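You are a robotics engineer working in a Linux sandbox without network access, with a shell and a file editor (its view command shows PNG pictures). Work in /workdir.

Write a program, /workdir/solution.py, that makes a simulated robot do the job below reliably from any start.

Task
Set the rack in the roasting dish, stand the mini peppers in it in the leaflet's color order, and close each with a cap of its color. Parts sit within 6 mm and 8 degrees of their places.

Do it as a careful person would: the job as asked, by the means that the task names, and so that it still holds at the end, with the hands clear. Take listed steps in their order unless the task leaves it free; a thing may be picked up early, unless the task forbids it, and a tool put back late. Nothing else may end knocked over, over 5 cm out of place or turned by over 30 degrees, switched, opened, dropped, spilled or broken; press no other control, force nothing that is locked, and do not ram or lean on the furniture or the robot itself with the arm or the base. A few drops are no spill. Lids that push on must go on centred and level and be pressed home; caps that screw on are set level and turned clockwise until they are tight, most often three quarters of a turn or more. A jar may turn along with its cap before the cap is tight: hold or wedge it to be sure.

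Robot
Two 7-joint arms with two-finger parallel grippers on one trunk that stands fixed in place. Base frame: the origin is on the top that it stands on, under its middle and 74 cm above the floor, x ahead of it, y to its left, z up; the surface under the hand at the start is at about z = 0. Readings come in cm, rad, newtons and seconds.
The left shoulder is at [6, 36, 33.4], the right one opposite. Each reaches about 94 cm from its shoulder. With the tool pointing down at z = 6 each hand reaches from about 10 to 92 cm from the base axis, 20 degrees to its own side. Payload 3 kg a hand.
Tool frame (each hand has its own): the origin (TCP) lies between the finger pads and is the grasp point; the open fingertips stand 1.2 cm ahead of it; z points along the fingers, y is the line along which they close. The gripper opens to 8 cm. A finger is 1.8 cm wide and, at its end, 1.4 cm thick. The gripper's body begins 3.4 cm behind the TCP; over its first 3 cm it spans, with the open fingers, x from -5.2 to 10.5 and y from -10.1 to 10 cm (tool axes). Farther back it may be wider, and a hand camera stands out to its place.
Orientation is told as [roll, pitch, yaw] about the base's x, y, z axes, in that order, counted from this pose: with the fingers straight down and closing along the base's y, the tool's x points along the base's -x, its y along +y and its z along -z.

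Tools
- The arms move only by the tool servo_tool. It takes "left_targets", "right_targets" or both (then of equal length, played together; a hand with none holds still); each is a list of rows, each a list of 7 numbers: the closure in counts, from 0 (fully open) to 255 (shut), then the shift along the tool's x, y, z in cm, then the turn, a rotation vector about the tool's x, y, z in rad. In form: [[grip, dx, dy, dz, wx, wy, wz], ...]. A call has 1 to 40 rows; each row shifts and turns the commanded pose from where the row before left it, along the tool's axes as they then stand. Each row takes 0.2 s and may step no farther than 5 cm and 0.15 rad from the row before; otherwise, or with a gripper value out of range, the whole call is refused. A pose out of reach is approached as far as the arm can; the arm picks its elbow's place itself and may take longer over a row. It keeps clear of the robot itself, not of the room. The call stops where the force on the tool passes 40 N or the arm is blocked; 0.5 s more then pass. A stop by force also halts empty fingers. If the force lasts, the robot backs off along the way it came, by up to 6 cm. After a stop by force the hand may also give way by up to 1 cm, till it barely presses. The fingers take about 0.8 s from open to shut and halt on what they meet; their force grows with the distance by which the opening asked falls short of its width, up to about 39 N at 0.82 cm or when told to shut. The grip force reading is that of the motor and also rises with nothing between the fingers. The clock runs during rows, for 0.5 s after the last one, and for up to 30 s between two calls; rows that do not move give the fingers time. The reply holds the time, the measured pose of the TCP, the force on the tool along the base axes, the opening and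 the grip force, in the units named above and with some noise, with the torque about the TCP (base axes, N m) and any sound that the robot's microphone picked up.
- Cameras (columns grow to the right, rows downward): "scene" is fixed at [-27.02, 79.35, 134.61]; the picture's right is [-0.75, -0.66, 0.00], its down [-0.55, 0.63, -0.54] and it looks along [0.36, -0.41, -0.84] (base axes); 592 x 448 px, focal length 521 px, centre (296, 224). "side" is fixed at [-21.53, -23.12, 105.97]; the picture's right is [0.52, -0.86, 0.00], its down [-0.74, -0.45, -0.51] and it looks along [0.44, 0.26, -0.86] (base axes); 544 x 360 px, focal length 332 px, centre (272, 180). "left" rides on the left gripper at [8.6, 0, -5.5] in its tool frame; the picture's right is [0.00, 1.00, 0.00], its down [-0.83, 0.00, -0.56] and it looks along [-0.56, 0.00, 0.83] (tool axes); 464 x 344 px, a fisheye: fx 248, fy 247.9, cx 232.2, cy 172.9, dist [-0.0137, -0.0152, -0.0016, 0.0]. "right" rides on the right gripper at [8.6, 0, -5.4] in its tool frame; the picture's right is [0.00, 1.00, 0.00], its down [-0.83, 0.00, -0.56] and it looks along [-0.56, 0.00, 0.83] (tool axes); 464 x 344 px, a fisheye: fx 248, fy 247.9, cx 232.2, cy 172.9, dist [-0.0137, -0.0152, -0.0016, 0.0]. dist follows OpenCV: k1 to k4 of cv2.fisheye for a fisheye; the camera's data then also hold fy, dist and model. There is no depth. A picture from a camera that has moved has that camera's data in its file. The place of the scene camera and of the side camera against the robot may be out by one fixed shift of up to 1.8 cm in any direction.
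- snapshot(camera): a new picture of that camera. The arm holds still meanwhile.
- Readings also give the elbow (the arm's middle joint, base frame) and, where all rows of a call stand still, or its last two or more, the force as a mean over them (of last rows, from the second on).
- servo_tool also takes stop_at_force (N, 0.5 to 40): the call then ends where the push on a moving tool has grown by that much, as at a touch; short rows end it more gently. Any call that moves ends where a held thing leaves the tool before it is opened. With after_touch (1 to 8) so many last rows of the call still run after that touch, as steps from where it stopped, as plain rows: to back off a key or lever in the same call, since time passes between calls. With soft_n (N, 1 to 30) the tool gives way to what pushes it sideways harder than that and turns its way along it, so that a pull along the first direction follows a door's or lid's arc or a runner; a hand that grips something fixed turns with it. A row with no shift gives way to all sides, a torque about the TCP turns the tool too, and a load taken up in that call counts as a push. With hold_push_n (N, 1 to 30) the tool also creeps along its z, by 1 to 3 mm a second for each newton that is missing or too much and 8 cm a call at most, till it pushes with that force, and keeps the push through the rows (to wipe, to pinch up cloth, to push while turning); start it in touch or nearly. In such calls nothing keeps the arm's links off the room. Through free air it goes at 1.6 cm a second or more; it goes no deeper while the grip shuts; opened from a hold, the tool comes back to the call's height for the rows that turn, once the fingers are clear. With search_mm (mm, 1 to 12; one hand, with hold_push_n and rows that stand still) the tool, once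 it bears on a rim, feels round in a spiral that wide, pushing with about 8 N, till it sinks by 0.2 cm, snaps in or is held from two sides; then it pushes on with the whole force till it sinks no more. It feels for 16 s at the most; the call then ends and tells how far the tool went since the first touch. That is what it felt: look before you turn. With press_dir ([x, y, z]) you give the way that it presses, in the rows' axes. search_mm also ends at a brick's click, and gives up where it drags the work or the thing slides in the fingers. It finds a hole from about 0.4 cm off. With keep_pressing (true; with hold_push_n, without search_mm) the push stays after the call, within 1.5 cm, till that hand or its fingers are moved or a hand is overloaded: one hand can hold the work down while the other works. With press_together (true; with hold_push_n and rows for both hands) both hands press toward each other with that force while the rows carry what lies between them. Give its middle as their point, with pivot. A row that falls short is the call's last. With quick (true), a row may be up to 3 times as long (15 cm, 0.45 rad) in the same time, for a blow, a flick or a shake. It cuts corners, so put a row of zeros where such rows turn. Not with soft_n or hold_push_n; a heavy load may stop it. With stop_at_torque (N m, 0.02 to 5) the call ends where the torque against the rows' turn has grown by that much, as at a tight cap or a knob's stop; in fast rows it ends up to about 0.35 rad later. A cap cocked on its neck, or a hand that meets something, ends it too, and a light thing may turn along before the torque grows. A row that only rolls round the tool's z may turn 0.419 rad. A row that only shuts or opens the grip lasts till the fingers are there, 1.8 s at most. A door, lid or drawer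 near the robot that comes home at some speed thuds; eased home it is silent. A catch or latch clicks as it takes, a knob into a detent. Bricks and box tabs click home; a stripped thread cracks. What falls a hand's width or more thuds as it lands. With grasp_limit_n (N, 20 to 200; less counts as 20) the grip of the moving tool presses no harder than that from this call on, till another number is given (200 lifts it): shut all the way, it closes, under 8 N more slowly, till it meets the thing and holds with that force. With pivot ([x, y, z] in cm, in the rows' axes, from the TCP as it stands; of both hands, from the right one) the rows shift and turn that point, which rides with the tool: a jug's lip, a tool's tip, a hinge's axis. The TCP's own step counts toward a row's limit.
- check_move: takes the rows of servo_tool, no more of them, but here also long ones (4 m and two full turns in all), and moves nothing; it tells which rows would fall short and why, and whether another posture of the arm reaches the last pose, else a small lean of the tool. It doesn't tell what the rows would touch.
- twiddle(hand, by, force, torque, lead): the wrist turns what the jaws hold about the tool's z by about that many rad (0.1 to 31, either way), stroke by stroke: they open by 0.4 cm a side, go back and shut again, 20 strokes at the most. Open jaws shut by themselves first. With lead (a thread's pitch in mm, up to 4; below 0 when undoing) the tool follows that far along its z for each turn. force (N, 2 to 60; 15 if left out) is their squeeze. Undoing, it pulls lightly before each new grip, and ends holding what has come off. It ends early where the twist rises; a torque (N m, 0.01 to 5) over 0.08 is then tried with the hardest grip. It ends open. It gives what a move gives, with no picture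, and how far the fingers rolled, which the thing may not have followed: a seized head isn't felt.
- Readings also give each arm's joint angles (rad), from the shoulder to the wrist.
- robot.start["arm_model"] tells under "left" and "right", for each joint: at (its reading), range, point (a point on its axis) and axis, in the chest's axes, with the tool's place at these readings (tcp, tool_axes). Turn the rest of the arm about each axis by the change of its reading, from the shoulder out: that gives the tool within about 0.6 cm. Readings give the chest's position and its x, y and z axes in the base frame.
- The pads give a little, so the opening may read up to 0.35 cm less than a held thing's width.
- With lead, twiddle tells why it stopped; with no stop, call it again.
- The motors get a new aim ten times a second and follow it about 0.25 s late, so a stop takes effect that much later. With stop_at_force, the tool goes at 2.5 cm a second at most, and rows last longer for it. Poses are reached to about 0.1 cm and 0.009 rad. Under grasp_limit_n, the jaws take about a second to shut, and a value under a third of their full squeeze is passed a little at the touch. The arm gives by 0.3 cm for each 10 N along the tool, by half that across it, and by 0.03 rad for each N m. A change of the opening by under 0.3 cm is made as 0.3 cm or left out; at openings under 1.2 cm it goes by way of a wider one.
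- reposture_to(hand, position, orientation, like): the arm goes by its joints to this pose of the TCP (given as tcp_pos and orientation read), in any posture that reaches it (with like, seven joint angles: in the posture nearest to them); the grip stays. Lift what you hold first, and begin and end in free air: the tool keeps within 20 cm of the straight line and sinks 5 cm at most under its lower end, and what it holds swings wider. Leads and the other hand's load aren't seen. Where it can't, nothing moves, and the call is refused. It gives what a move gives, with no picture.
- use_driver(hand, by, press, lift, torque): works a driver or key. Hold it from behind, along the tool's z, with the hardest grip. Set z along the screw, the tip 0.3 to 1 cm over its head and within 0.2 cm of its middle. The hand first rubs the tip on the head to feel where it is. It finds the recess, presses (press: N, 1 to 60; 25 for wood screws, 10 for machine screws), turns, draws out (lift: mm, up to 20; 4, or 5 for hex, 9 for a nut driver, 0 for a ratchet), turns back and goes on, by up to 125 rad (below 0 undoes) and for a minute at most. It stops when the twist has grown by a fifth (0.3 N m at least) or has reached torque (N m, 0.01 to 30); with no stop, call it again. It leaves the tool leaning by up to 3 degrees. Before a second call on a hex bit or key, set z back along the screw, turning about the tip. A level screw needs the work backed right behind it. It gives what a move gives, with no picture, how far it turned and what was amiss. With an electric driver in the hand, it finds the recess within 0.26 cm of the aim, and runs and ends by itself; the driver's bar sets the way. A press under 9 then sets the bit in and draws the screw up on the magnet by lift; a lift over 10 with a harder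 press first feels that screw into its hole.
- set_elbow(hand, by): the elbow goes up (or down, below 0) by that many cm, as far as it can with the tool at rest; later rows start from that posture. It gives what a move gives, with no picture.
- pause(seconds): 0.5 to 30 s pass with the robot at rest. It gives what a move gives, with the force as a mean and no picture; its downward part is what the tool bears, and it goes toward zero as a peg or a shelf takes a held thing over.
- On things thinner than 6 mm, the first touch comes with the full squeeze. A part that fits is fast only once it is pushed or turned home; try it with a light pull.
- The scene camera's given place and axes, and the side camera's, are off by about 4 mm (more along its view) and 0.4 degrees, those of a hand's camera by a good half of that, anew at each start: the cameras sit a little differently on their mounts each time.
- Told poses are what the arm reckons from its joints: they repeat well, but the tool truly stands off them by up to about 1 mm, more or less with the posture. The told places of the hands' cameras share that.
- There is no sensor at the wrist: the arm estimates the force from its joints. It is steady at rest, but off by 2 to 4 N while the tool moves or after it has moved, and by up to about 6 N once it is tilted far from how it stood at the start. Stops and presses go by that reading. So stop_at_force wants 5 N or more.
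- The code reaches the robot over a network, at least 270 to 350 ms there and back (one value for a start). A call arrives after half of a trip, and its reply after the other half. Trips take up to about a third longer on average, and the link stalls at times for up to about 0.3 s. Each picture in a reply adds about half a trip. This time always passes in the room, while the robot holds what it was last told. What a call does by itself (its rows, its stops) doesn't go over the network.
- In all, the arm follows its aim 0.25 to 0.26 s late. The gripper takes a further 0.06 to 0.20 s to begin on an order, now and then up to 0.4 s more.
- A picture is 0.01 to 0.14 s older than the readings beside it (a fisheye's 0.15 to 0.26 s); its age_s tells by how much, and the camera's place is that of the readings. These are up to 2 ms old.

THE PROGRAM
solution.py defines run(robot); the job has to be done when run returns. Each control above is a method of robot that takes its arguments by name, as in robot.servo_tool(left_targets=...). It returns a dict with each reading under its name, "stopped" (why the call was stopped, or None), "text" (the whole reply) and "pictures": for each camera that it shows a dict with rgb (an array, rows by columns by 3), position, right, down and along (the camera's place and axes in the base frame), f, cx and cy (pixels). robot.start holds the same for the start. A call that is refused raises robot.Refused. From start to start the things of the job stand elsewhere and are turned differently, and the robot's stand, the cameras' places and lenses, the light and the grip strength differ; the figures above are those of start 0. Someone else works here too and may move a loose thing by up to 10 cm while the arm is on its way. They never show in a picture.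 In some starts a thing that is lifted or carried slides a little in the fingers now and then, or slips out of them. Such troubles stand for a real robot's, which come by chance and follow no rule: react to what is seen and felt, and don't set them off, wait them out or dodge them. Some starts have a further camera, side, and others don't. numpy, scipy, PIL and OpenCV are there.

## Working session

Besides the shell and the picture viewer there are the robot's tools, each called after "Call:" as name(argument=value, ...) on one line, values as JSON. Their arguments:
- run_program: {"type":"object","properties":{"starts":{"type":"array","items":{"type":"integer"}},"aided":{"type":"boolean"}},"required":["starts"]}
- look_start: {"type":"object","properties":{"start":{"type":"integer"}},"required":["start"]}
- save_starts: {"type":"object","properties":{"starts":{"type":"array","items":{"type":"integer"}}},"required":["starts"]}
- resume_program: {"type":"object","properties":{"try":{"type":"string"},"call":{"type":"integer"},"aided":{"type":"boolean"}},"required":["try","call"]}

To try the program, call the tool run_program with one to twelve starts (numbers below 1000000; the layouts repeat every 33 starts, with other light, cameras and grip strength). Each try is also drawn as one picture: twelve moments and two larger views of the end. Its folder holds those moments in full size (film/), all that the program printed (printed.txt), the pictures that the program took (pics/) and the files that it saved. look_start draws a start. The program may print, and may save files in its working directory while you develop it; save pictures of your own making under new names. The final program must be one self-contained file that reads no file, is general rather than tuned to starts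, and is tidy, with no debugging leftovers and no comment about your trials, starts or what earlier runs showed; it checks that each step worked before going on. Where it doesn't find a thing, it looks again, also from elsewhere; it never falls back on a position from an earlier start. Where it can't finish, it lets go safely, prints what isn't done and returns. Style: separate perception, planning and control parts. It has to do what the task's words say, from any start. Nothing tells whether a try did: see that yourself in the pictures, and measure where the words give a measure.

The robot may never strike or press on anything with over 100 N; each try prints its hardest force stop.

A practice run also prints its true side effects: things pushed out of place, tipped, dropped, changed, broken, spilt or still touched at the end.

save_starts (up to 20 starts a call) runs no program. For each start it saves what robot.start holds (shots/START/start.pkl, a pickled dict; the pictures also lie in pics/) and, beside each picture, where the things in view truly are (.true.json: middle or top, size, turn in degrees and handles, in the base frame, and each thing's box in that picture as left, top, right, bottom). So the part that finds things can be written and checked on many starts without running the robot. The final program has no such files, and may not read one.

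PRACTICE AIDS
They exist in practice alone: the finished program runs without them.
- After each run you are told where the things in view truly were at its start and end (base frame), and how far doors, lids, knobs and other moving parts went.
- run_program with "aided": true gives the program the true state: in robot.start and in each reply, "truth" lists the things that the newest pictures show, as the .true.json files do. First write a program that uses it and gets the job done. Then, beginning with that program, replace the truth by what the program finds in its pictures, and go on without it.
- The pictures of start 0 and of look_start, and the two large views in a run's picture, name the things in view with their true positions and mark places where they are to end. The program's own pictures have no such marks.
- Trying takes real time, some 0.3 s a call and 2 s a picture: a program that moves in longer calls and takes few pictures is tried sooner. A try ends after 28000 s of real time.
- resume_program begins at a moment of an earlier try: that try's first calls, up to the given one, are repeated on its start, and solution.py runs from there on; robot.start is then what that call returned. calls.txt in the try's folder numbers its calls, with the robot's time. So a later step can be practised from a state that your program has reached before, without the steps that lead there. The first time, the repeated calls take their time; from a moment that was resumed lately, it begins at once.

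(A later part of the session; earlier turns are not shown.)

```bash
# ----------------------------------------------------------------------------------------------
# Planning: grips, and where to take a part next
# ----------------------------------------------------------------------------------------------

HOVER = 9.0
LEVELS = (0.0, 1.0, 2.5, 4.5, 6.5, HOVER)
SPINS = pose(rotation=turn(UP, np.radians(np.arange(0, 360, 15))))
RELEASE_PLAY, EASY_COST = 1.2, 7.0


@dataclass
class Grips:
    """Ways to hold a part across one width: tool poses in the part's frame, and their costs."""
    tools: np.ndarray
    width: float
    costs: np.ndarray


def side_grips(heights, width, contact, lean=0.0):
    """Grips across the part's axis at every pitch. The pads touch it contact ahead of the TCP;
    lean moves that spot toward the lower corner of pitched pads."""
    pitch, height = grid(np.radians(np.arange(-180, 180, 10)), heights).T
    turned = turn((0, 1, 0), pitch) @ TOOL_DOWN
    spot = np.stack(np.broadcast_arrays(-lean * np.sin(pitch) * (np.cos(pitch) > 0), 0.0, contact), -1)
    tools = pose(np.outer(height, UP) - (turned @ spot[..., None])[..., 0], turned)
    return Grips(tools, width, 0.5 * np.abs(height - heights[0]))


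def knob_grips():
    grips = side_grips((4.0,), 2 * KNOB_RADIUS, 0.4)
    return Grips((SPINS[:, None] @ grips.tools).reshape(-1, 4, 4), grips.width, np.tile(grips.costs, len(SPINS)))


END_GRIP = Grips(pose((-0.2, 0, PEPPER_HEIGHT / 2), [[[0, 0, 1], [1, 0, 0], [0, 1, 0]], [[0, 0, 1], [-1, 0, 0], [0, -1, 0]]]),
                 PEPPER_HEIGHT, np.full(2, 1.0))
GRIPS = {RACK: [knob_grips()], PEPPER: [side_grips((4.3, 3.4), 4.9, 0.4), END_GRIP],
         CAP: [side_grips((1.05,), 4.6, 0.7, lean=0.9)]}


@dataclass
class Stop:
    """One end of a transfer: the tool's pose, the posture above it and the fingers' opening."""
    hand: str
    tool: np.ndarray
    hover: np.ndarray
    gap: float
    part_pose: np.ndarray
    cost: float


def spun(shape, T):
    """The poses that are as good as this one for a part of that shape."""
    if shape is RACK:
        return T @ SPINS[::len(SPINS) // 2]
    return (T if tilt_of(T) < 0.01 else axis_pose(T[:3, 3], T[:3, 2])) @ SPINS


def approaches(space, tools, gap, shunned):
    """For each tool pose: the cost of coming down onto it, and the posture to start from."""
    costs, hovers = np.full(len(tools), np.inf), np.zeros((len(tools), 7))
    spheres = hand_balls(gap)
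    keep = np.flatnonzero((tools[:, 2, 2] < -0.3) & (np.abs(tools[:, 2, 1]) < 0.35))
    room = np.full(len(keep), np.inf)
    for level in LEVELS:
        here = space.hand_room(raised(tools[keep], level), spheres)
        room = np.minimum(room, here + (0.5 if level == 0 else 0))
        keep, room = keep[here > 0.1], room[here > 0.1]
    index, q, strain = space.stances(tools[keep], rolls=24)
    total = (strain + 0.5 * travel(q, space.q) + 4.0 * np.maximum(1.0 - room[index], 0) ** 2
             + 3.0 * (1 + tools[keep[index], 2, 2]) + 4.0 * np.abs(tools[keep[index], 2, 1]))
    order = np.lexsort((total, index))
    best = order[np.arange(len(order)) - np.searchsorted(index[order], index[order]) < 3]
    index, q, total = keep[index[best]], q[best], total[best]
    if len(index) == 0:
        return costs, hovers
    above = raised(tools[index], HOVER)
    way_up = space.arm.follow(q, above)
    room = space.arm_room(way_up[:, 1::2]).min(1)
    reached = np.linalg.norm(space.arm.forward(way_up[:, -1])[0][:, :3, 3] - above[:, :3, 3], axis=1) < 0.2
    total += 2.0 * np.maximum(travel(way_up[:, -1], q) - 0.6, 0) + 0.25 * np.maximum(2.0 - room, 0) ** 2
    for posture in shunned:
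        total += 2.5 * (travel(way_up[:, -1], posture) < 0.3)
    good = np.flatnonzero(reached & (room > 0) & (space.arm.slack(way_up).min(1) > 0.1))
    for k in good[np.argsort(-total[good])]:
        costs[index[k]], hovers[index[k]] = total[k], way_up[k, -1]
    return costs, hovers


class Planner:
    """Plans transfers in a given world. The arm that isn't used is taken to be at rest."""

    def __init__(self, arms, postures, rests, shunned):
        self.arms, self.postures, self.rests, self.shunned = arms, postures, rests, shunned
        self.known_picks = {}

    def space(self, world, hand):
        return Space(self.arms, hand, {**self.rests, hand: self.postures[hand]}, world_solids(world))

    def stops(self, world, hand, poses, grips, gap):
        """For each grip: the best stop with the part at one of the poses, or None."""
        tools = poses[:, None] @ grips
        costs, hovers = approaches(self.space(world, hand), tools.reshape(-1, 4, 4), gap, self.shunned[hand])
        costs, hovers = costs.reshape(tools.shape[:2]), hovers.reshape(*tools.shape[:2], 7)
        return [Stop(hand, tools[i, j], hovers[i, j], gap, poses[i], costs[i, j]) if costs[i, j] < np.inf else None
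                for j, i in enumerate(costs.argmin(0))]

    def picks(self, world, hand, part, grips):
        key = (hand, part, id(grips))
        if key not in self.known_picks:
            poses = part.pose[None] if part.shape is RACK else spun(part.shape, part.pose)
            wide, narrow = (self.stops(world, hand, poses, grips.tools, min(grips.width + play, FULL_GAP))
                            for play in (2.4, 1.4))
            narrow = [stop and replace(stop, cost=stop.cost + 1.0) for stop in narrow]
            self.known_picks[key] = [cheapest(pair) for pair in zip(wide, narrow)]
        return self.known_picks[key]

    def places(self, world, hand, part, grips, width, goals):
        """For each grip: the best stop that leaves the part at one of the goals."""
        world = world.without(part)
        others = [solid for other in world.parts for solid in part_solids(other)]
        lowered = np.stack([placed(raised(goals, level), part_balls(part.shape)) for level in LEVELS])
        free = clearance(others, lowered).min(0) > -0.3
        if not free.any():
            return [None] * len(grips)
        return self.stops(world, hand, goals[free], grips, width + RELEASE_PLAY)

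    def transfer(self, world, part, goals, hands=HANDS):
        """The cheapest way to carry the part to one of the goals in one go: (pick, place, width)."""
        best, least = None, np.inf
        for hand in hands:
            reach = np.linalg.norm(np.vstack([part.centre, goals[0, :3, 3]]) - self.arms[hand].shoulder, axis=1)
            for grips in GRIPS[part.shape] if reach.max() < 94 else ():
                picks = self.picks(world, hand, part, grips)
                usable = [j for j, pick in enumerate(picks) if pick]
                places = self.places(world, hand, part, grips.tools[usable], grips.width, goals) if usable else ()
                for j, place in zip(usable, places):
                    cost = picks[j].cost + grips.costs[j] + place.cost if place else np.inf
                    if cost < least:
                        best, least = Transfer(part, picks[j], place, grips.width, cost), cost
        return best

    def way(self, world, part, goals, stages, limit):
        """The first transfer on a way to the goals with so many stops between, and its goals."""
        if stages == 0:
            transfer = self.transfer(world, part, goals)
            return (transfer, goals) if transfer and transfer.cost < limit else None
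        for between in set_down_poses(world, part, self.arms, goals[0, :3, 3], upright=stages == 1):
            transfer = self.transfer(world, part, between)
            if transfer and transfer.cost < limit:
                moved = replace(part, pose=come_to_rest(part, transfer.place.part_pose))
                later = replace(world, parts=world.without(part).parts + [moved])
                if self.way(later, moved, goals, stages - 1, limit):
                    return transfer, between
        return None


@dataclass
class Transfer:
    part: Part
    pick: Stop
    place: Stop
    width: float
    cost: float


def cheapest(stops):
    return min(filter(None, stops), key=lambda stop: stop.cost, default=None)


def come_to_rest(part, T):
    """Where a part that is let go at a pose ends: a slightly tilted one rights itself."""
    if tilt_of(T) > 1.2:
        return T
    return pose((*T[:2, 3], body_points(replace(part, pose=T))[:, 2].min()))


def free_spots(world, part, arms, toward, count=5):
    """Level, roomy spots (x, y, height) on or beside the boards, handy for a part bound for a point."""
    spots = grid(np.arange(16, 62, 2), np.arange(-56, 84, 2), [0])
    near, level = np.zeros(len(spots), bool), np.ones(len(spots), bool)
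    for half, board in world.boards:
        inside = within(board, np.array(half) - 3.0, spots)
        near |= within(board, np.array(half) + (4.0, 14.0), spots)
        level &= inside | ~within(board, np.array(half) + 4.5, spots)
        spots[inside, 2] = BOARD_TOP
    spots = spots[near & level]
    obstacles = world_solids(replace(world.without(part), boards=[]))[1:]
    room = clearance(obstacles, balls(spots + 2.5 * UP, 2.6)[:, None], limit=10.0)
    radius = np.array([np.linalg.norm(spots[:, :2] - arm.shoulder[:2], axis=1) for arm in arms.values()])
    cost = (0.03 * (np.linalg.norm(spots - part.centre, axis=1) + np.linalg.norm(spots - toward, axis=1))
            - 0.4 * room + 0.15 * np.maximum(34 - radius.min(0), 0))
    spots, chosen = spots[room > 2.5][np.argsort(cost[room > 2.5])], []
    while len(spots) and len(chosen) < count:
        chosen.append(spots[0])
        spots = spots[np.linalg.norm(spots - spots[0], axis=1) > 9.0]
    return chosen


def resting_at(part, spot, tilt, headings):
    """Poses of a part that just touches a spot with its axis so far tilted toward the headings."""
    T = pose(rotation=turn((0, 1, 0), tilt))
    lowest, centre = body_points(replace(part, pose=T))[:, 2].min(), replace(part, pose=T).centre
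    T[:3, 3] = -centre[0], 0, -lowest
    return pose(spot) @ headings @ T


def set_down_poses(world, part, arms, toward, upright):
    """Sets of poses, best first, at which a part could be put down to take it anew."""
    spots = free_spots(world, part, arms, toward)
    if upright:
        for tilt in (0.0, 0.25) if part.shape is PEPPER else (0.0, 0.45, 0.9):
            for spot in spots:
                yield np.concatenate([resting_at(part, spot, way * tilt, SPINS) for way in {1, -1 if tilt else 1}])
    elif part.shape is PEPPER:
        for spot in spots[:3]:
            for heading in SPINS[::4]:
                yield spun(PEPPER, resting_at(part, spot, PEPPER.rests[1], heading))


EOF
cat > src/80_job.py <<'EOF'
# ----------------------------------------------------------------------------------------------
# The job
# ----------------------------------------------------------------------------------------------

OVERVIEWS = ((36, -28), (38, 18), (38, 62))
SEARCH_SPOTS = ((22, -8), (24, -40), (52, -38), (50, -10), (20, 20), (24, 60), (54, 56), (46, 76), (40, 36))
TOUCH, MAX_FAILURES = 8.0, 40
SQUEEZE = {RACK: 40, PEPPER: 20, CAP: 20}


@dataclass
class Load:
    """A part in a hand, with its pose in the tool's frame."""
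    hand: str
    part: Part
    in_tool: np.ndarray
    width: float


class Job:
    """Looks, plans and moves in turn, always going on from what the pictures last showed."""

    def __init__(self, robot):
        self.control, self.world = Control(robot), World()
        self.arms = self.control.arms
        self.mounts = {hand: np.eye(4) for hand in HANDS}
        self.shunned = {hand: [] for hand in HANDS}
        self.rests, self.recent, self.load = {}, [], None
        self.rng = np.random.default_rng(0)

    # Moving about ------------------------------------------------------------------------------

    def holds(self, hand):
        return self.load is not None and self.load.hand == hand

    def carried(self):
        return replace(self.load.part, pose=self.control.tool(self.load.hand) @ self.load.in_tool)

    def space(self, hand):
        solids = world_solids(self.world)
        if self.load and not self.holds(hand):
            solids += part_solids(self.carried())
        return Space(self.arms, hand, self.control.postures(), solids)

    def spheres(self, hand):
        spheres = hand_balls(self.control.gap(hand))
        if self.holds(hand):
            return np.vstack([spheres, placed(self.load.in_tool, part_balls(self.load.part.shape))])
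        return spheres

    def planner(self):
        return Planner(self.arms, self.control.postures(), self.rests, self.shunned)

    def go(self, hand, goal):
        """Take the arm to a posture along a free path."""
        barred = []
        level = 0.35 if self.holds(hand) and self.load.part.shape is RACK else None
        for _ in range(5):
            space = self.space(hand)
            if travel(space.q, goal) < 0.05:
                return
            path = space.route(goal, self.spheres(hand), self.rng, barred, level)
            if path is None:
                break
            for q in path:
                before = self.control.postures()[hand]
                if not self.control.repose(hand, q):
                    barred.append((before, q))
                    break
                self.check_load()
                if travel(self.control.postures()[hand], q) > 0.3:
                    break
            else:
                return
        self.shunned[hand].append(goal)
        raise StepFailed(f"the {hand} arm found no free way")

    def make_room_for(self, hand):
        other = HANDS[1 - HANDS.index(hand)]
        if other in self.rests and not self.holds(other):
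            self.go(other, self.rests[other])

    def check_load(self):
        if self.load and self.control.gap(self.load.hand) < 0.5 * self.load.width:
            load, self.load = self.load, None
            self.control.open(load.hand)
            raise StepFailed(f"the {load.part} slipped out of the fingers")

    # Looking -----------------------------------------------------------------------------------

    def picture(self, hand):
        control = self.control
        return View(control.picture(hand), hand, control.tool(hand), control.gap(hand), self.mounts[hand])

    def look(self, hand):
        """Take a picture from where the hand is, and update the world by it."""
        view = self.picture(hand)
        if self.holds(hand):
            seen = find_in_hand(self.world, view, self.carried())
            self.load.part.score = seen.score
            if seen.score > 0.5:
                self.load.in_tool = np.linalg.inv(view.tool) @ seen.pose
        if self.load:
            mark_carried(view, self.carried())
        update_furnishings(self.world, view)
        update_parts(self.world, view, self.recent)
        self.recent = self.recent[-3:] + [view]
        return view

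    def aim(self, hands, target, distance, **options):
        """Bring the camera of the first of the hands that can to bear on a point; gives that hand."""
        for hand in hands:
            if self.holds(hand):
                continue
            self.make_room_for(hand)
            for q in self.space(hand).lookouts(np.array(target, float), distance, self.spheres(hand), **options):
                with suppress(StepFailed):
                    self.go(hand, q)
                    return hand
        return None

    def nearest_hands(self, point):
        return sorted(HANDS, key=lambda hand: abs(np.linalg.norm(self.arms[hand].shoulder[:2] - point[:2]) - 30))

    def look_at(self, target, distance, hands=None, **options):
        hand = self.aim(hands or self.nearest_hands(np.array(target)), target, distance, **options)
        return hand and self.look(hand)

    # Getting to know the table -----------------------------------------------------------------

    def survey(self):
        views = self.find_furnishings()
        self.rests = {hand: self.space(hand).rest(self.world.corner) for hand in HANDS}
        for hand in HANDS:
            views += self.calibrate(hand)
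        self.read_leaflet()
        for view in views:
            view.frame = view.told @ self.mounts[view.hand]
            update_parts(self.world, view, self.recent)
            self.recent = self.recent[-3:] + [view]
        for _, board in self.world.boards:
            for heading in (-0.7, 0.7):
                self.look_at(board[:3, 3], 32, slant=0.35, heading=heading)

    def find_furnishings(self):
        world, views = self.world, []
        for count, spot in enumerate(OVERVIEWS + SEARCH_SPOTS, 1):
            hand = self.aim(["left" if spot[1] > 0 else "right"], (*spot, 0), 42, slant=0.2, heading=0.0)
            views += [self.picture(hand)] if hand else []
            if count >= len(OVERVIEWS):
                find_furnishings(world, views)
                found = all(T is not None for T in (world.rack, world.dish, world.leaflet))
                if found and (len(world.boards) == len(BOARD_HALVES) or count > 6):
                    return views
        raise StepFailed("the dish, the rack or the leaflet is not to be seen")

    def calibrate(self, hand):
        """Find how the hand's camera sits, from pictures of the dish with the hand turned."""
        for _ in range(3):
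            views = [self.picture(hand) for heading in (0.0, -1.0, 1.0)
                     if self.aim([hand], self.world.dish[:3, 3], 30, slant=0.1, heading=heading)]
            self.world.dish = track(DISH_EDGES, views[-1], self.world.dish)
            mount, (dish,) = calibrate(views, [(DISH_EDGES, self.world.dish)])
            if len(views) > 1 and min(support(DISH_EDGES, [view], dish) for view in views) > GOOD_SUPPORT:
                self.mounts[hand], self.world.dish = mount, dish
                return views
        return []

    def read_leaflet(self):
        for across, distance in ((-12, 24), (-12, 18), (0, 32), (10, 24)):
            hand = self.aim(HANDS[::-1], apply(self.world.leaflet, [on_sheet(across, 7.0)])[0], distance,
                            slant=0.6, heading=yaw_of(self.world.leaflet))
            self.world.order = hand and read_order(self.picture(hand), self.world.leaflet)
            if self.world.order:
                return
        raise StepFailed("the leaflet's colour order can't be read")

    def search(self, shape):
        """Look round the table until there is a part for every open hole."""
        heading = self.rng.uniform(-0.8, 0.8)
        for spot in (self.world.dish[:2, 3], *OVERVIEWS, *SEARCH_SPOTS):
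            self.look_at((*spot, 0), 34, slant=0.15, heading=heading)
            if len(self.world.loose(shape)) >= len(self.world.open_holes(shape)):
                return

    def make_sure_of(self, part):
        """Look at a part from close by, from the side on which it hasn't been seen."""
        self.look_at(part.centre, 22, slant=0.45, away_from=part.views[-1].eye if part.views else None)

    # Carrying ----------------------------------------------------------------------------------

    def is_above(self, stop):
        return (travel(self.control.postures()[stop.hand], stop.hover) < 0.35
                and np.linalg.norm((self.control.tool(stop.hand) - raised(stop.tool, HOVER))[:3, 3]) < 2.5)

    def take(self, transfer, plan_again):
        """Go over the part, look, and pick it up. plan_again() allows for what the look showed."""
        for _ in range(4):
            hand = transfer.pick.hand
            self.make_room_for(hand)
            self.go(hand, transfer.pick.hover)
            self.control.open(hand, transfer.pick.gap)
            view = self.look(hand)
            transfer = plan_again(hand, view)
            if self.is_above(transfer.pick):
                break
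        else:
            raise StepFailed(f"no steady way to take the {transfer.part} was found")
        pick, part, control = transfer.pick, transfer.part, self.control
        control.open(hand, pick.gap)
        control.slide(hand, raised(pick.tool, HOVER - 3))
        if control.lower(hand, pick.tool, TOUCH) > 0.35:
            self.give_up(pick, f"a finger touched something on its way to the {part}")
        gap = control.close(hand, SQUEEZE[part.shape])
        if not -0.7 < gap - transfer.width < 0.5:
            self.give_up(pick, f"the fingers closed to {gap:.1f} cm on the {part}")
        in_tool = np.linalg.inv(control.tool(hand)) @ part.pose
        in_tool[1, 3] -= (in_tool[:3, 3] + part.shape.middle * in_tool[:3, 2])[1]
        self.load, self.recent = Load(hand, part, in_tool, gap), []
        self.world = self.world.without(part)
        control.slide(hand, raised(control.tool(hand), HOVER))
        self.check_load()

    def give_up(self, stop, reason):
        self.control.open(stop.hand, stop.gap)
        self.control.slide(stop.hand, raised(self.control.tool(stop.hand), HOVER))
        self.shunned[stop.hand].append(stop.hover)
        self.recent = []
        self.look(stop.hand)
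        raise StepFailed(reason)

    def plan_place(self, goals):
        load = self.load
        grip = np.linalg.inv(load.in_tool)
        if load.part.shape is not RACK:
            grip = pose(rotation=turn(UP, np.pi / 2 - np.arctan2(grip[1, 1], grip[0, 1]))) @ grip
        return self.planner().places(self.world, load.hand, load.part, grip[None], load.width, goals)[0]

    def put(self, goals):
        """Carry the load over one of goals(), look, set it down and let go."""
        hand, control, looked = self.load.hand, self.control, False
        for _ in range(7):
            place = self.plan_place(goals())
            if place is None:
                break
            if not (looked and self.is_above(place)):
                self.make_room_for(hand)
                self.go(hand, place.hover)
                self.look(hand)
                if self.load.part.shape is RACK:
                    self.look_at(self.world.dish[:3, 3], 34, slant=0.8)
                looked = True
                continue
            shape = self.load.part.shape
            end = raised(place.tool, 0.3 if shape is CAP and place.part_pose[2, 3] > DISH_RIM else -0.05)
            control.slide(hand, raised(end, HOVER - 2))
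            short = control.lower(hand, end, TOUCH)
            self.check_load()
            if short < 0.4:
                return self.release(place.gap)
            control.slide(hand, raised(place.tool, HOVER))
            self.check_load()
            self.shunned[hand].append(place.hover)
            looked = False
        raise StepFailed(f"the {self.load.part} could not be set down there")

    def release(self, gap):
        hand, part = self.load.hand, self.carried()
        self.control.open(hand, gap)
        self.load, self.recent = None, []
        if part.shape is RACK:
            self.world.rack = flat_pose(*part.pose[:2, 3], yaw_of(part.pose), DISH_FLOOR * (part.pose[2, 3] > 0.15))
        else:
            self.world.parts.append(replace(part, views=[], score=0.8))
        self.control.slide(hand, raised(self.control.tool(hand), HOVER))
        self.look(hand)

    def put_aside(self):
        """Set the load down on a free spot."""
        part = self.carried()
        for upright in (True, False):
            for goals in set_down_poses(self.world, part, self.arms, part.centre, upright):
                if self.plan_place(goals):
                    return self.put(lambda: goals)
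        raise StepFailed(f"there is no free spot for the {part}")

    # The steps ---------------------------------------------------------------------------------

    def set_rack(self):
        def goals():
            return spun(RACK, raised(self.world.dish, DISH_FLOOR))

        def plan(*_):
            transfer = self.planner().transfer(self.world, Part(RACK, "steel", self.world.rack), goals())
            if transfer is None:
                raise StepFailed("the rack can't be reached")
            return transfer

        self.take(plan(), plan)
        self.look(self.load.hand)
        self.put(goals)

    def choose(self, shape):
        """The next transfer for a part of that shape: (transfer, its goals, its hole or None)."""
        world, planner = self.world, self.planner()
        holes = sorted(world.open_holes(shape), key=lambda hole: min(
            np.linalg.norm(world.seat(PEPPER, hole)[:2, 3] - arm.shoulder[:2]) for arm in self.arms.values()))
        pairs = [(part, hole) for hole in holes for part in world.loose(shape) if part.colour == world.order[hole]]
        for stages, limit in ((0, EASY_COST), (1, EASY_COST), (0, 2 * EASY_COST), (1, 2 * EASY_COST), (2, 2 * EASY_COST),
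                              (0, np.inf), (1, np.inf), (2, np.inf)):
            for part, hole in pairs:
                way = planner.way(world, part, spun(shape, world.seat(shape, hole)), stages, limit)
                if way:
                    return (*way, None if stages else hole)
        raise StepFailed(f"no {shape.name} can be brought to its place")

    def set_part(self, shape):
        if len(self.world.loose(shape)) < len(self.world.open_holes(shape)):
            self.search(shape)
        transfer, between, hole = self.choose(shape)
        part = transfer.part

        def goals():
            if hole is None:
                return between
            if shape is CAP and not self.world.seated(PEPPER, hole):
                raise StepFailed("the pepper for this cap is not in its place")
            return spun(shape, self.world.seat(shape, hole))

        def plan_again(hand, view):
            if part in self.world.parts and len(part.views) < 2:
                self.make_sure_of(part)
            if part not in self.world.parts or view not in part.views:
                raise StepFailed(f"the {part} is not where it was")
            again = self.planner().transfer(self.world, part, goals(), [hand])
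            if again is None:
                raise StepFailed(f"the {part} can't be taken as it lies")
            return again

        self.take(transfer, plan_again)
        self.put(goals)

    def inspect(self):
        for heading in (-0.6, 0.6):
            self.look_at(self.world.dish[:3, 3] + 4 * UP, 27, slant=0.3, heading=heading)

    def undone(self):
        world = self.world
        if world.order is None or not world.rack_seated():
            return ["the rack is not in the dish"]
        return [f"a {world.order[hole]} {shape.name} is not in its place"
                for shape in (PEPPER, CAP) for hole in world.open_holes(shape)]

    def step(self):
        if self.load:
            self.put_aside()
        elif not self.world.rack_seated():
            self.set_rack()
        else:
            self.set_part(PEPPER if self.world.open_holes(PEPPER) else CAP)
        if not self.undone():
            self.inspect()

    def work(self):
        self.survey()
        failures = 0
        while self.undone() and failures < MAX_FAILURES:
            try:
                self.step()
            except StepFailed as reason:
                print(f"Trying again: {reason}.")
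                failures += 1

    def stand_back(self):
        for hand in self.rests:
            with suppress(StepFailed):
                self.go(hand, self.rests[hand])


def run(robot):
    job = Job(robot)
    try:
        job.work()
    except StepFailed as reason:
        print(f"Giving up: {reason}.")
    job.stand_back()
    print("Not done: " + "; ".join(job.undone()) + "." if job.undone() else "The job is done.")
EOF
python3 - <<'EOF'
s=open('/workdir/src/00_head.py').read()
s=s.replace("from dataclasses import","from contextlib import suppress\nfrom dataclasses import")
open('/workdir/src/00_head.py','w').write(s)
s=open('/workdir/src/50_plan.py').read()
s=s.replace('''    def lookouts(self''','''    def rest(self, corner):
        """A posture with the hand drawn up and out of the other arm's way."""
        x, y, z = self.arm.shoulder
        spots = [(x + ahead, max(y + np.sign(y) * 25, corner[1] + 17), z + 10) for ahead in (30, 36)]
        _, q, strain = self.stances(pose(spots, TOOL_DOWN))
        return q[np.argmin(strain + 0.3 * np.abs(q[:, 6]))] if len(q) else self.q

    def lookouts(self''')
open('/workdir/src/50_plan.py','w').write(s)
s=open('/workdir/src/70_control.py').read()
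a=s.index("    def slide(");b=s.index("    def repose(")
s=s[:a]+'''    def slide(self, hand, goal):
        """Move the tool in a straight line through free air."""
        self.servo(hand, self.rows_to(hand, goal, 1.5))

    def lower(self, hand, goal, touch):
        """Move the tool down to the goal, stopping at a touch. Gives how far above it it ended."""
        self.servo(hand, self.rows_to(hand, goal, 0.4), stop_at_force=touch)
        return self.tool(hand)[2, 3] - goal[2, 3]

'''+s[b:]
s=s.replace('''        self.closure[hand] = round(SHUT * (1 - gap / FULL_GAP))
        self.servo(hand, [[self.closure[hand], 0, 0, 0, 0, 0, 0]])''','''        closure = round(SHUT * (1 - gap / FULL_GAP))
        if closure != self.closure[hand]:
            self.closure[hand] = closure
            self.servo(hand, [[closure, 0, 0, 0, 0, 0, 0]])''')
open('/workdir/src/70_control.py','w').write(s)
EOF
python3 dev/build.py && python3 -c "
import sys;sys.path.insert(0,'dev');import sol"
```

```text
(no output)
```

```bash
cd /workdir && ls src dev && wc -l src/*.py
```

```text
dev:
base.py
build.py
cam.py
colstat.py
data.py
e1.py
e2.py
e3.py
e4.py
evalparts.py
fitshape.py
kin.py
logwrap.py
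mont.py
mounts.pkl
parts.pkl
showlog.py
sol.py
summ.py
t1.py
t2.py
wire.py
worlds.pkl

src:
00_head.py
10_model.py
20_view.py
25_things.py
30_parts.py
35_eyes.py
40_arm.py
45_solids.py
50_plan.py
60_transfer.py
70_control.py
80_job.py
  108 src/00_head.py
  102 src/10_model.py
  158 src/20_view.py
  177 src/25_things.py
  275 src/30_parts.py
   92 src/35_eyes.py
  130 src/40_arm.py
  108 src/45_solids.py
  149 src/50_plan.py
  219 src/60_transfer.py
   73 src/70_control.py
  387 src/80_job.py
 1978 total
```

```bash
cd /workdir && cat src/00_head.py src/10_model.py src/20_view.py
```

```text
"""Dish of stuffed peppers: rack into the dish, peppers into the rack, caps onto the peppers.

The file has four parts: perception (hand-camera pictures to poses), planning (postures, grasps
and collision-free paths), control (moves and grips that are checked) and the job itself.
Lengths are in cm and angles in rad, in the base frame unless a comment says otherwise.
"""
from contextlib import suppress
from dataclasses import dataclass, field, replace
from functools import lru_cache, partial
from operator import itemgetter

import cv2
import numpy as np
from scipy.linalg import block_diag
from scipy.ndimage import gaussian_filter1d, map_coordinates
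from scipy.sparse.csgraph import dijkstra
from scipy.spatial.transform import Rotation

HANDS = ("left", "right")
UP = np.array([0.0, 0.0, 1.0])
TOOL_DOWN = np.diag([-1.0, 1.0, -1.0])


class StepFailed(Exception):
    """A step did not work out; the job looks again and goes on from what it sees."""


# ----------------------------------------------------------------------------------------------
# Geometry
# ----------------------------------------------------------------------------------------------

def unit(v):
    return v / (np.linalg.norm(v, axis=-1, keepdims=True) + 1e-12)


def dot(a, b):
    return np.sum(a * b, axis=-1)


def turn(axis, angle):
    """Rotation matrices about one unit axis, for any array of angles."""
    x, y, z = axis
    cross = np.array([[0.0, -z, y], [z, 0.0, -x], [-y, x, 0.0]])
    angle = np.asarray(angle, float)[..., None, None]
    return np.eye(3) + np.sin(angle) * cross + (1 - np.cos(angle)) * (cross @ cross)


def pose(position=(0, 0, 0), rotation=np.eye(3)):
    """Homogeneous transforms from positions and rotation matrices (broadcast together)."""
    position, rotation = np.asarray(position, float), np.asarray(rotation, float)
    out = np.zeros(np.broadcast_shapes(position.shape[:-1], rotation.shape[:-2]) + (4, 4))
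    out[..., :3, :3], out[..., :3, 3], out[..., 3, 3] = rotation, position, 1.0
    return out


def flat_pose(x, y, yaw, z=0.0):
    return pose(np.stack(np.broadcast_arrays(x, y, z), -1), turn(UP, yaw))


def axis_pose(position, axis):
    """A pose with its z along the axis and, unless that is upright, its y level."""
    axis = unit(np.asarray(axis, float))
    heading = turn(UP, np.arctan2(axis[1], axis[0]))
    return pose(position, heading @ turn((0, 1, 0), np.arccos(np.clip(axis[2], -1, 1))))


def nudged(T, change):
    """The pose shifted by change[:3] and turned about its own origin by change[3:]."""
    change = np.asarray(change, float)
    return pose(T[:3, 3] + change[..., :3], Rotation.from_rotvec(change[..., 3:]).as_matrix() @ T[:3, :3])


def raised(T, height):
    out = np.array(T)
    out[..., 2, 3] += height
    return out


def apply(T, points):
    return np.asarray(points, float) @ np.swapaxes(T[..., :3, :3], -1, -2) + T[..., None, :3, 3]


def to_local(T, points):
    return (np.asarray(points, float) - T[:3, 3]) @ T[:3, :3]


def yaw_of(T):
    return np.arctan2(T[1, 0], T[0, 0])


def tilt_of(T):
    return np.arccos(np.clip(T[2, 2], -1, 1))


def angle_about(axis, start, end):
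    """The turn about the axis that takes one direction closest to another."""
    return np.arctan2(dot(np.cross(start, end), axis), dot(start, end) - dot(start, axis) * dot(end, axis))


def grid(*axes):
    return np.stack(np.meshgrid(*axes, indexing="ij"), -1).reshape(-1, len(axes)).astype(float)


def circle(count):
    angles = np.arange(count) * 2 * np.pi / count
    return np.stack([np.cos(angles), np.sin(angles), np.zeros(count)], -1)


# ----------------------------------------------------------------------------------------------
# The things of the job
# ----------------------------------------------------------------------------------------------

COLOURS = ("red", "orange", "yellow", "green")

DISH_HALF, DISH_RIM, DISH_FLOOR, DISH_WALL = (17.25, 9.5), 3.4, 0.4, 0.3
RACK_HALF, RACK_TOP = (16.65, 8.9), 2.4
KNOB_RADIUS, KNOB_TOP = 0.87, 5.0
HOLES, HOLE_RADIUS = grid((4.3, -4.3), (12.0, 4.0, -4.0, -12.0))[:, ::-1], 2.55
BOARD_HALVES, BOARD_TOP = ((16.4, 8.95), (15.85, 8.0)), 1.0
SHEET_WIDTH, SHEET_HEIGHT, SHEET_LEAN, SHEET_FOOT = 42.0, 29.7, np.radians(25), 20.0
PLAN_SCALE = (0.304, 0.318)     # of the leaflet's drawing of the rack from above


@dataclass(frozen=True, eq=False)
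class Shape:
    """A kind of part. Its origin is the middle of its bottom, and its z points to its top."""
    name: str
    middle: float           # height of its middle
    profile: tuple = ()     # (height, radius) of the coloured skin, which has four lobes
    rests: tuple = (0.0,)   # tilts at which it lies still


RACK = Shape("rack", RACK_TOP)
PEPPER = Shape("pepper", 2.9, ((0.0, 1.25), (0.35, 1.74), (1.1, 2.07), (2.4, 2.36), (4.2, 2.55), (5.6, 2.5)),
               rests=(0.0, np.radians(85), np.pi))
CAP = Shape("cap", 1.2, ((0.7, 2.35), (1.2, 2.33), (1.65, 2.08), (2.0, 1.4)),
            rests=(0.0, np.radians(27), np.radians(130)))
PLUG, CALYX, STEM = ((0.0, 1.35), (0.7, 1.65)), ((1.9, 1.0),), ((2.2, 0.5), (3.9, 0.8))
PEPPER_HEIGHT, MOUTH_RADIUS, STUFFING_TOP, LOBES = 5.6, 1.87, 5.1, 0.028


@dataclass(eq=False)
class Part:
    shape: Shape
    colour: str
    pose: np.ndarray
    views: list = field(default_factory=list)   # the latest pictures that show it at this pose
    score: float = 0.0                          # how well it matched them, up to 1

    @property
    def centre(self):
        return self.pose[:3, 3] + self.shape.middle * self.pose[:3, 2]

    def __str__(self):
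        return f"{self.colour} {self.shape.name}"


@dataclass
class World:
    """What is known of the table. Dish, rack and boards have their x along their long side."""
    corner: np.ndarray = field(default_factory=lambda: np.array([66.0, -51.0]))
    leaflet: np.ndarray = None
    order: list = None                              # the colour of each hole
    dish: np.ndarray = None
    rack: np.ndarray = None                         # None while it is carried
    boards: list = field(default_factory=list)      # (half sizes, pose)
    parts: list = field(default_factory=list)       # the peppers and caps that are not being carried

    def without(self, part):
        return replace(self, rack=None if part.shape is RACK else self.rack,
                       parts=[other for other in self.parts if other is not part])

    def rack_seated(self):
        return (self.rack is not None and tilt_of(self.rack) < 0.04
                and np.linalg.norm(self.rack[:3, 3] - raised(self.dish, DISH_FLOOR)[:3, 3]) < 0.6)

    def seat(self, shape, hole):
        """Where the pepper of a hole belongs, or its cap."""
        if shape is PEPPER:
            return flat_pose(*apply(self.rack, [(*HOLES[hole], 0)])[0, :2], yaw_of(self.rack), DISH_FLOOR)
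        pepper = self.seated(PEPPER, hole)
        mouth = apply(pepper.pose, [(0, 0, PEPPER_HEIGHT)])[0]
        return flat_pose(*mouth[:2], yaw_of(self.rack), DISH_FLOOR + PEPPER_HEIGHT - PLUG[1][0])

    def seated(self, shape, hole):
        """The part that sits as it should at a hole, or None."""
        if not self.rack_seated() or (shape is CAP and not self.seated(PEPPER, hole)):
            return None
        seat = self.seat(shape, hole)
        for part in self.parts:
            miss = part.centre - apply(seat, [(0, 0, shape.middle)])[0]
            if (part.shape is shape and part.colour == self.order[hole] and np.linalg.norm(miss[:2]) < 0.5
                    and abs(miss[2]) < 0.5 and tilt_of(part.pose) < np.radians(9)):
                return part
        return None

    def open_holes(self, shape):
        return [hole for hole in range(len(HOLES)) if not self.seated(shape, hole)]

    def loose(self, shape):
        """The parts of a shape that have yet to be placed: of each colour the likeliest two in all."""
        placed = [self.seated(shape, hole) for hole in range(len(HOLES))]
        loose = []
        for colour in COLOURS:
            alike = [part for part in self.parts if part.shape is shape and part.colour == colour]
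            alike.sort(key=lambda part: (part not in placed, -part.score))
            loose += [part for part in alike[:self.order.count(colour)] if part not in placed]
        return loose


# ----------------------------------------------------------------------------------------------
# Perception: pictures, edges and the fit of a pose to them
# ----------------------------------------------------------------------------------------------

WARM, YELLOW, GREEN, DULL, UNSURE = range(5)
LABELS = {"red": WARM, "orange": WARM, "yellow": YELLOW, "green": GREEN}


def ramp(value, low, high):
    return np.clip((value - low) / (high - low), 0.0, 1.0)


def finger_hulls(gap):
    """Convex pieces (tool frame) that cover what a hand's camera sees of its own gripper."""
    tip = np.vstack([grid((-1.05, 1.05), (-0.1, 1.6), (1.4,)), grid((-1.2, 1.2), (-0.1, 2.1), (-0.9,))])
    root = np.vstack([grid((-1.2, 1.2), (0.2, 2.1), (-0.6,)), grid((-1.3, 1.3), (1.0, 3.1), (-3.6,))])
    fingers = [(piece + (0, gap / 2, 0)) * (1, side, 1) for piece in (tip, root) for side in (1, -1)]
    return fingers + [grid((-2.3, 2.3), (y, y + 1.5), (-3.15, -6.0)) for y in np.arange(-10.5, 10, 1.5)]


class View:
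    """A picture of a hand's fisheye camera, with the maps that things are looked for in."""

    def __init__(self, picture, hand, tool, gap, mount):
        axes = np.array([picture["right"], picture["down"], picture["along"]], float).T
        self.hand, self.tool = hand, tool
        self.told = pose(picture["position"], Rotation.from_matrix(axes).as_matrix())
        self.frame = self.told @ mount
        self.focal = np.array([picture["f"], picture["fy"]], float)
        self.centre = np.array([picture["cx"], picture["cy"]], float)
        self.lens = np.r_[np.asarray(picture["dist"], float)[::-1], 1.0]

        self.rgb = r, g, b = cv2.split(cv2.GaussianBlur(picture["rgb"].astype(np.float32), (0, 0), 0.7))
        value = np.maximum(np.maximum(r, g), b) + 6
        u, v = (r - g) / value, (g - b) / value
        redness = u - 0.15 * v
        wood = max(np.percentile(redness[redness < 0.4], 95), 0.25)
        brightest = cv2.dilate(value * (redness > wood + 0.1), np.ones((41, 41)))
        light = value / np.where(brightest > 0, brightest, 255)
        warm = np.maximum(ramp(redness - 0.13 * ramp(light, 0.85, 0.5), wood + 0.02, wood + 0.16),
                          ramp(u - 0.8 * v, 0.15, 0.24) * ramp(light, 0.85, 1.0))
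        colours = [warm * ramp(v, 0.45, 0.38),
                   ramp(v - 0.7 * u, 0.12, 0.28) * ramp(u, -0.01, 0.05),
                   ramp(0.4 * v - u, 0.08, 0.24) * ramp(u, 0.03, -0.04)]
        self.colours = np.stack(colours + [1 - np.max(colours, 0)])
        self.chroma = np.stack([u, v])
        self.maps = {"light": np.log(g + 6), "pale": np.log(b + 6), "dark": -np.log(b + 6)}

        rows, columns = np.indices(u.shape)
        self.blind = (np.hypot(columns - self.centre[0], rows - self.centre[1]) > self.focal[0]).astype(np.uint8)
        self.carried = np.zeros_like(self.blind)
        for hull in finger_hulls(gap):
            self.fill(self.blind, apply(tool, hull), 1)

    @property
    def eye(self):
        return self.frame[:3, 3]

    def project(self, points):
        local = to_local(self.frame, points)
        across = np.linalg.norm(local[..., :2], axis=-1, keepdims=True) + 1e-9
        angle = np.arctan2(across, local[..., 2:])
        bent = angle * np.polyval(self.lens, np.minimum(angle, 1.3) ** 2)
        return local[..., :2] / across * bent * self.focal + self.centre

    def meet(self, pixels, height):
        """Where the rays of the pixels meet a level plane."""
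        flat = (np.asarray(pixels, float) - self.centre) / self.focal
        bent = angle = np.linalg.norm(flat, axis=-1, keepdims=True) + 1e-9
        for _ in range(5):
            angle = bent / np.polyval(self.lens, angle ** 2)
        rays = np.concatenate([flat / bent * np.sin(angle), np.cos(angle)], -1) @ self.frame[:3, :3].T
        return self.eye + rays * (height - self.eye[2]) / np.minimum(rays[..., 2:], -1e-3)

    def fill(self, image, points, value):
        """Paint the convex outline of the points."""
        corners = cv2.convexHull(np.round(self.project(points) * 16).astype(np.int32))
        cv2.fillConvexPoly(image, corners, int(value), cv2.LINE_8, 4)


def lookup(image, pixels, outside=0, order=0):
    return map_coordinates(image, (pixels[..., 1], pixels[..., 0]), order=order, cval=outside)


def falls(image, spots):
    """By how much the image falls at each spot of some search lines."""
    return -8.0 * gaussian_filter1d(lookup(image, spots, order=1), 1.6, axis=-1, order=1, mode="nearest")


def edge_offsets(fall, steps):
    """For each search line: where its nearest strong fall is, and how clear that is."""
    best = np.argmax((np.minimum(fall, 0.3 + 0.3 * fall) * np.exp(-(steps / steps[-1]) ** 2))[:, 1:-1], -1) + 1
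    rows = np.arange(len(best))
    for _ in range(3):
        best = np.clip(best + np.sign(fall[rows, best + 1] - fall[rows, best - 1]).astype(int)
                       * (np.maximum(fall[rows, best + 1], fall[rows, best - 1]) > fall[rows, best]), 1, len(steps) - 2)
    before, peak, after = (fall[rows, best + shift] for shift in (-1, 0, 1))
    between = np.clip(0.5 * (before - after) / np.minimum(before - 2 * peak + after, -1e-6), -1, 1)
    return steps[best] + between * (steps[1] - steps[0]), ramp(peak, 0.04, 0.25)


@dataclass
class Edges:
    """Points of a model, and how far (cm, along normal) a picture's edges lie from them."""
    view: View
    points: np.ndarray
    normals: np.ndarray
    offsets: np.ndarray
    weights: np.ndarray

    def levers(self, origin):
        return np.c_[self.normals, np.cross(self.points - origin, self.normals)]


def find_edges(view, points, normals, reach, signal):
    """Search across a contour. normals point out of it and across the line of sight."""
    pixels = view.project(points)
    per_cm = (view.project(points + 0.1 * normals) - pixels) / 0.1
    scale = np.linalg.norm(per_cm, axis=-1)
    half = int(2 * (reach * np.median(scale) + 3))
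    steps = np.arange(-half, half + 1) / 2
    offsets, weights = edge_offsets(signal(pixels[:, None] + steps[:, None] * unit(per_cm)[:, None]), steps)
    return Edges(view, points, normals, offsets / scale, weights / (0.15 ** 2 + (1.5 / scale) ** 2))


def least_squares(rows, offsets, weights, stiffness, pull, reach):
    """The step that best explains the offsets, discounting outliers, against a spring."""
    step = np.zeros(rows.shape[1])
    for width in (2.0, 1.0, 0.6, 0.4):
        trust = weights / (1 + ((offsets - rows @ step) / (width * reach)) ** 2) ** 2
        step = np.linalg.solve(rows.T * trust @ rows + stiffness, rows.T @ (trust * offsets) + stiffness @ pull)
    return step


def difference(T, start):
    """The change that nudged() needs to take the start to the pose."""
    return np.r_[T[:3, 3] - start[:3, 3], Rotation.from_matrix(T[:3, :3] @ start[:3, :3].T).as_rotvec()]


def springs(shift, spin, axes=np.eye(3)):
    """A stiffness that lets a pose move by about so much along and about the given axes."""
    both = np.kron(np.eye(2), axes)
    return both @ np.diag(1 / np.r_[shift, spin] ** 2) @ both.T


def fit_pose(T, gather, anchor, stiffness, reaches):
    """Move a pose onto the edges that gather(pose, reach) finds; springs tie it to anchor(pose)."""
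    for reach in reaches:
        found = gather(T, reach)
        if not found:
            break
        T = nudged(T, least_squares(np.vstack([e.levers(T[:3, 3]) for e in found]),
                                    np.concatenate([e.offsets for e in found]),
                                    np.concatenate([e.weights for e in found]),
                                    stiffness, difference(anchor(T), T), reach))
    return T
```

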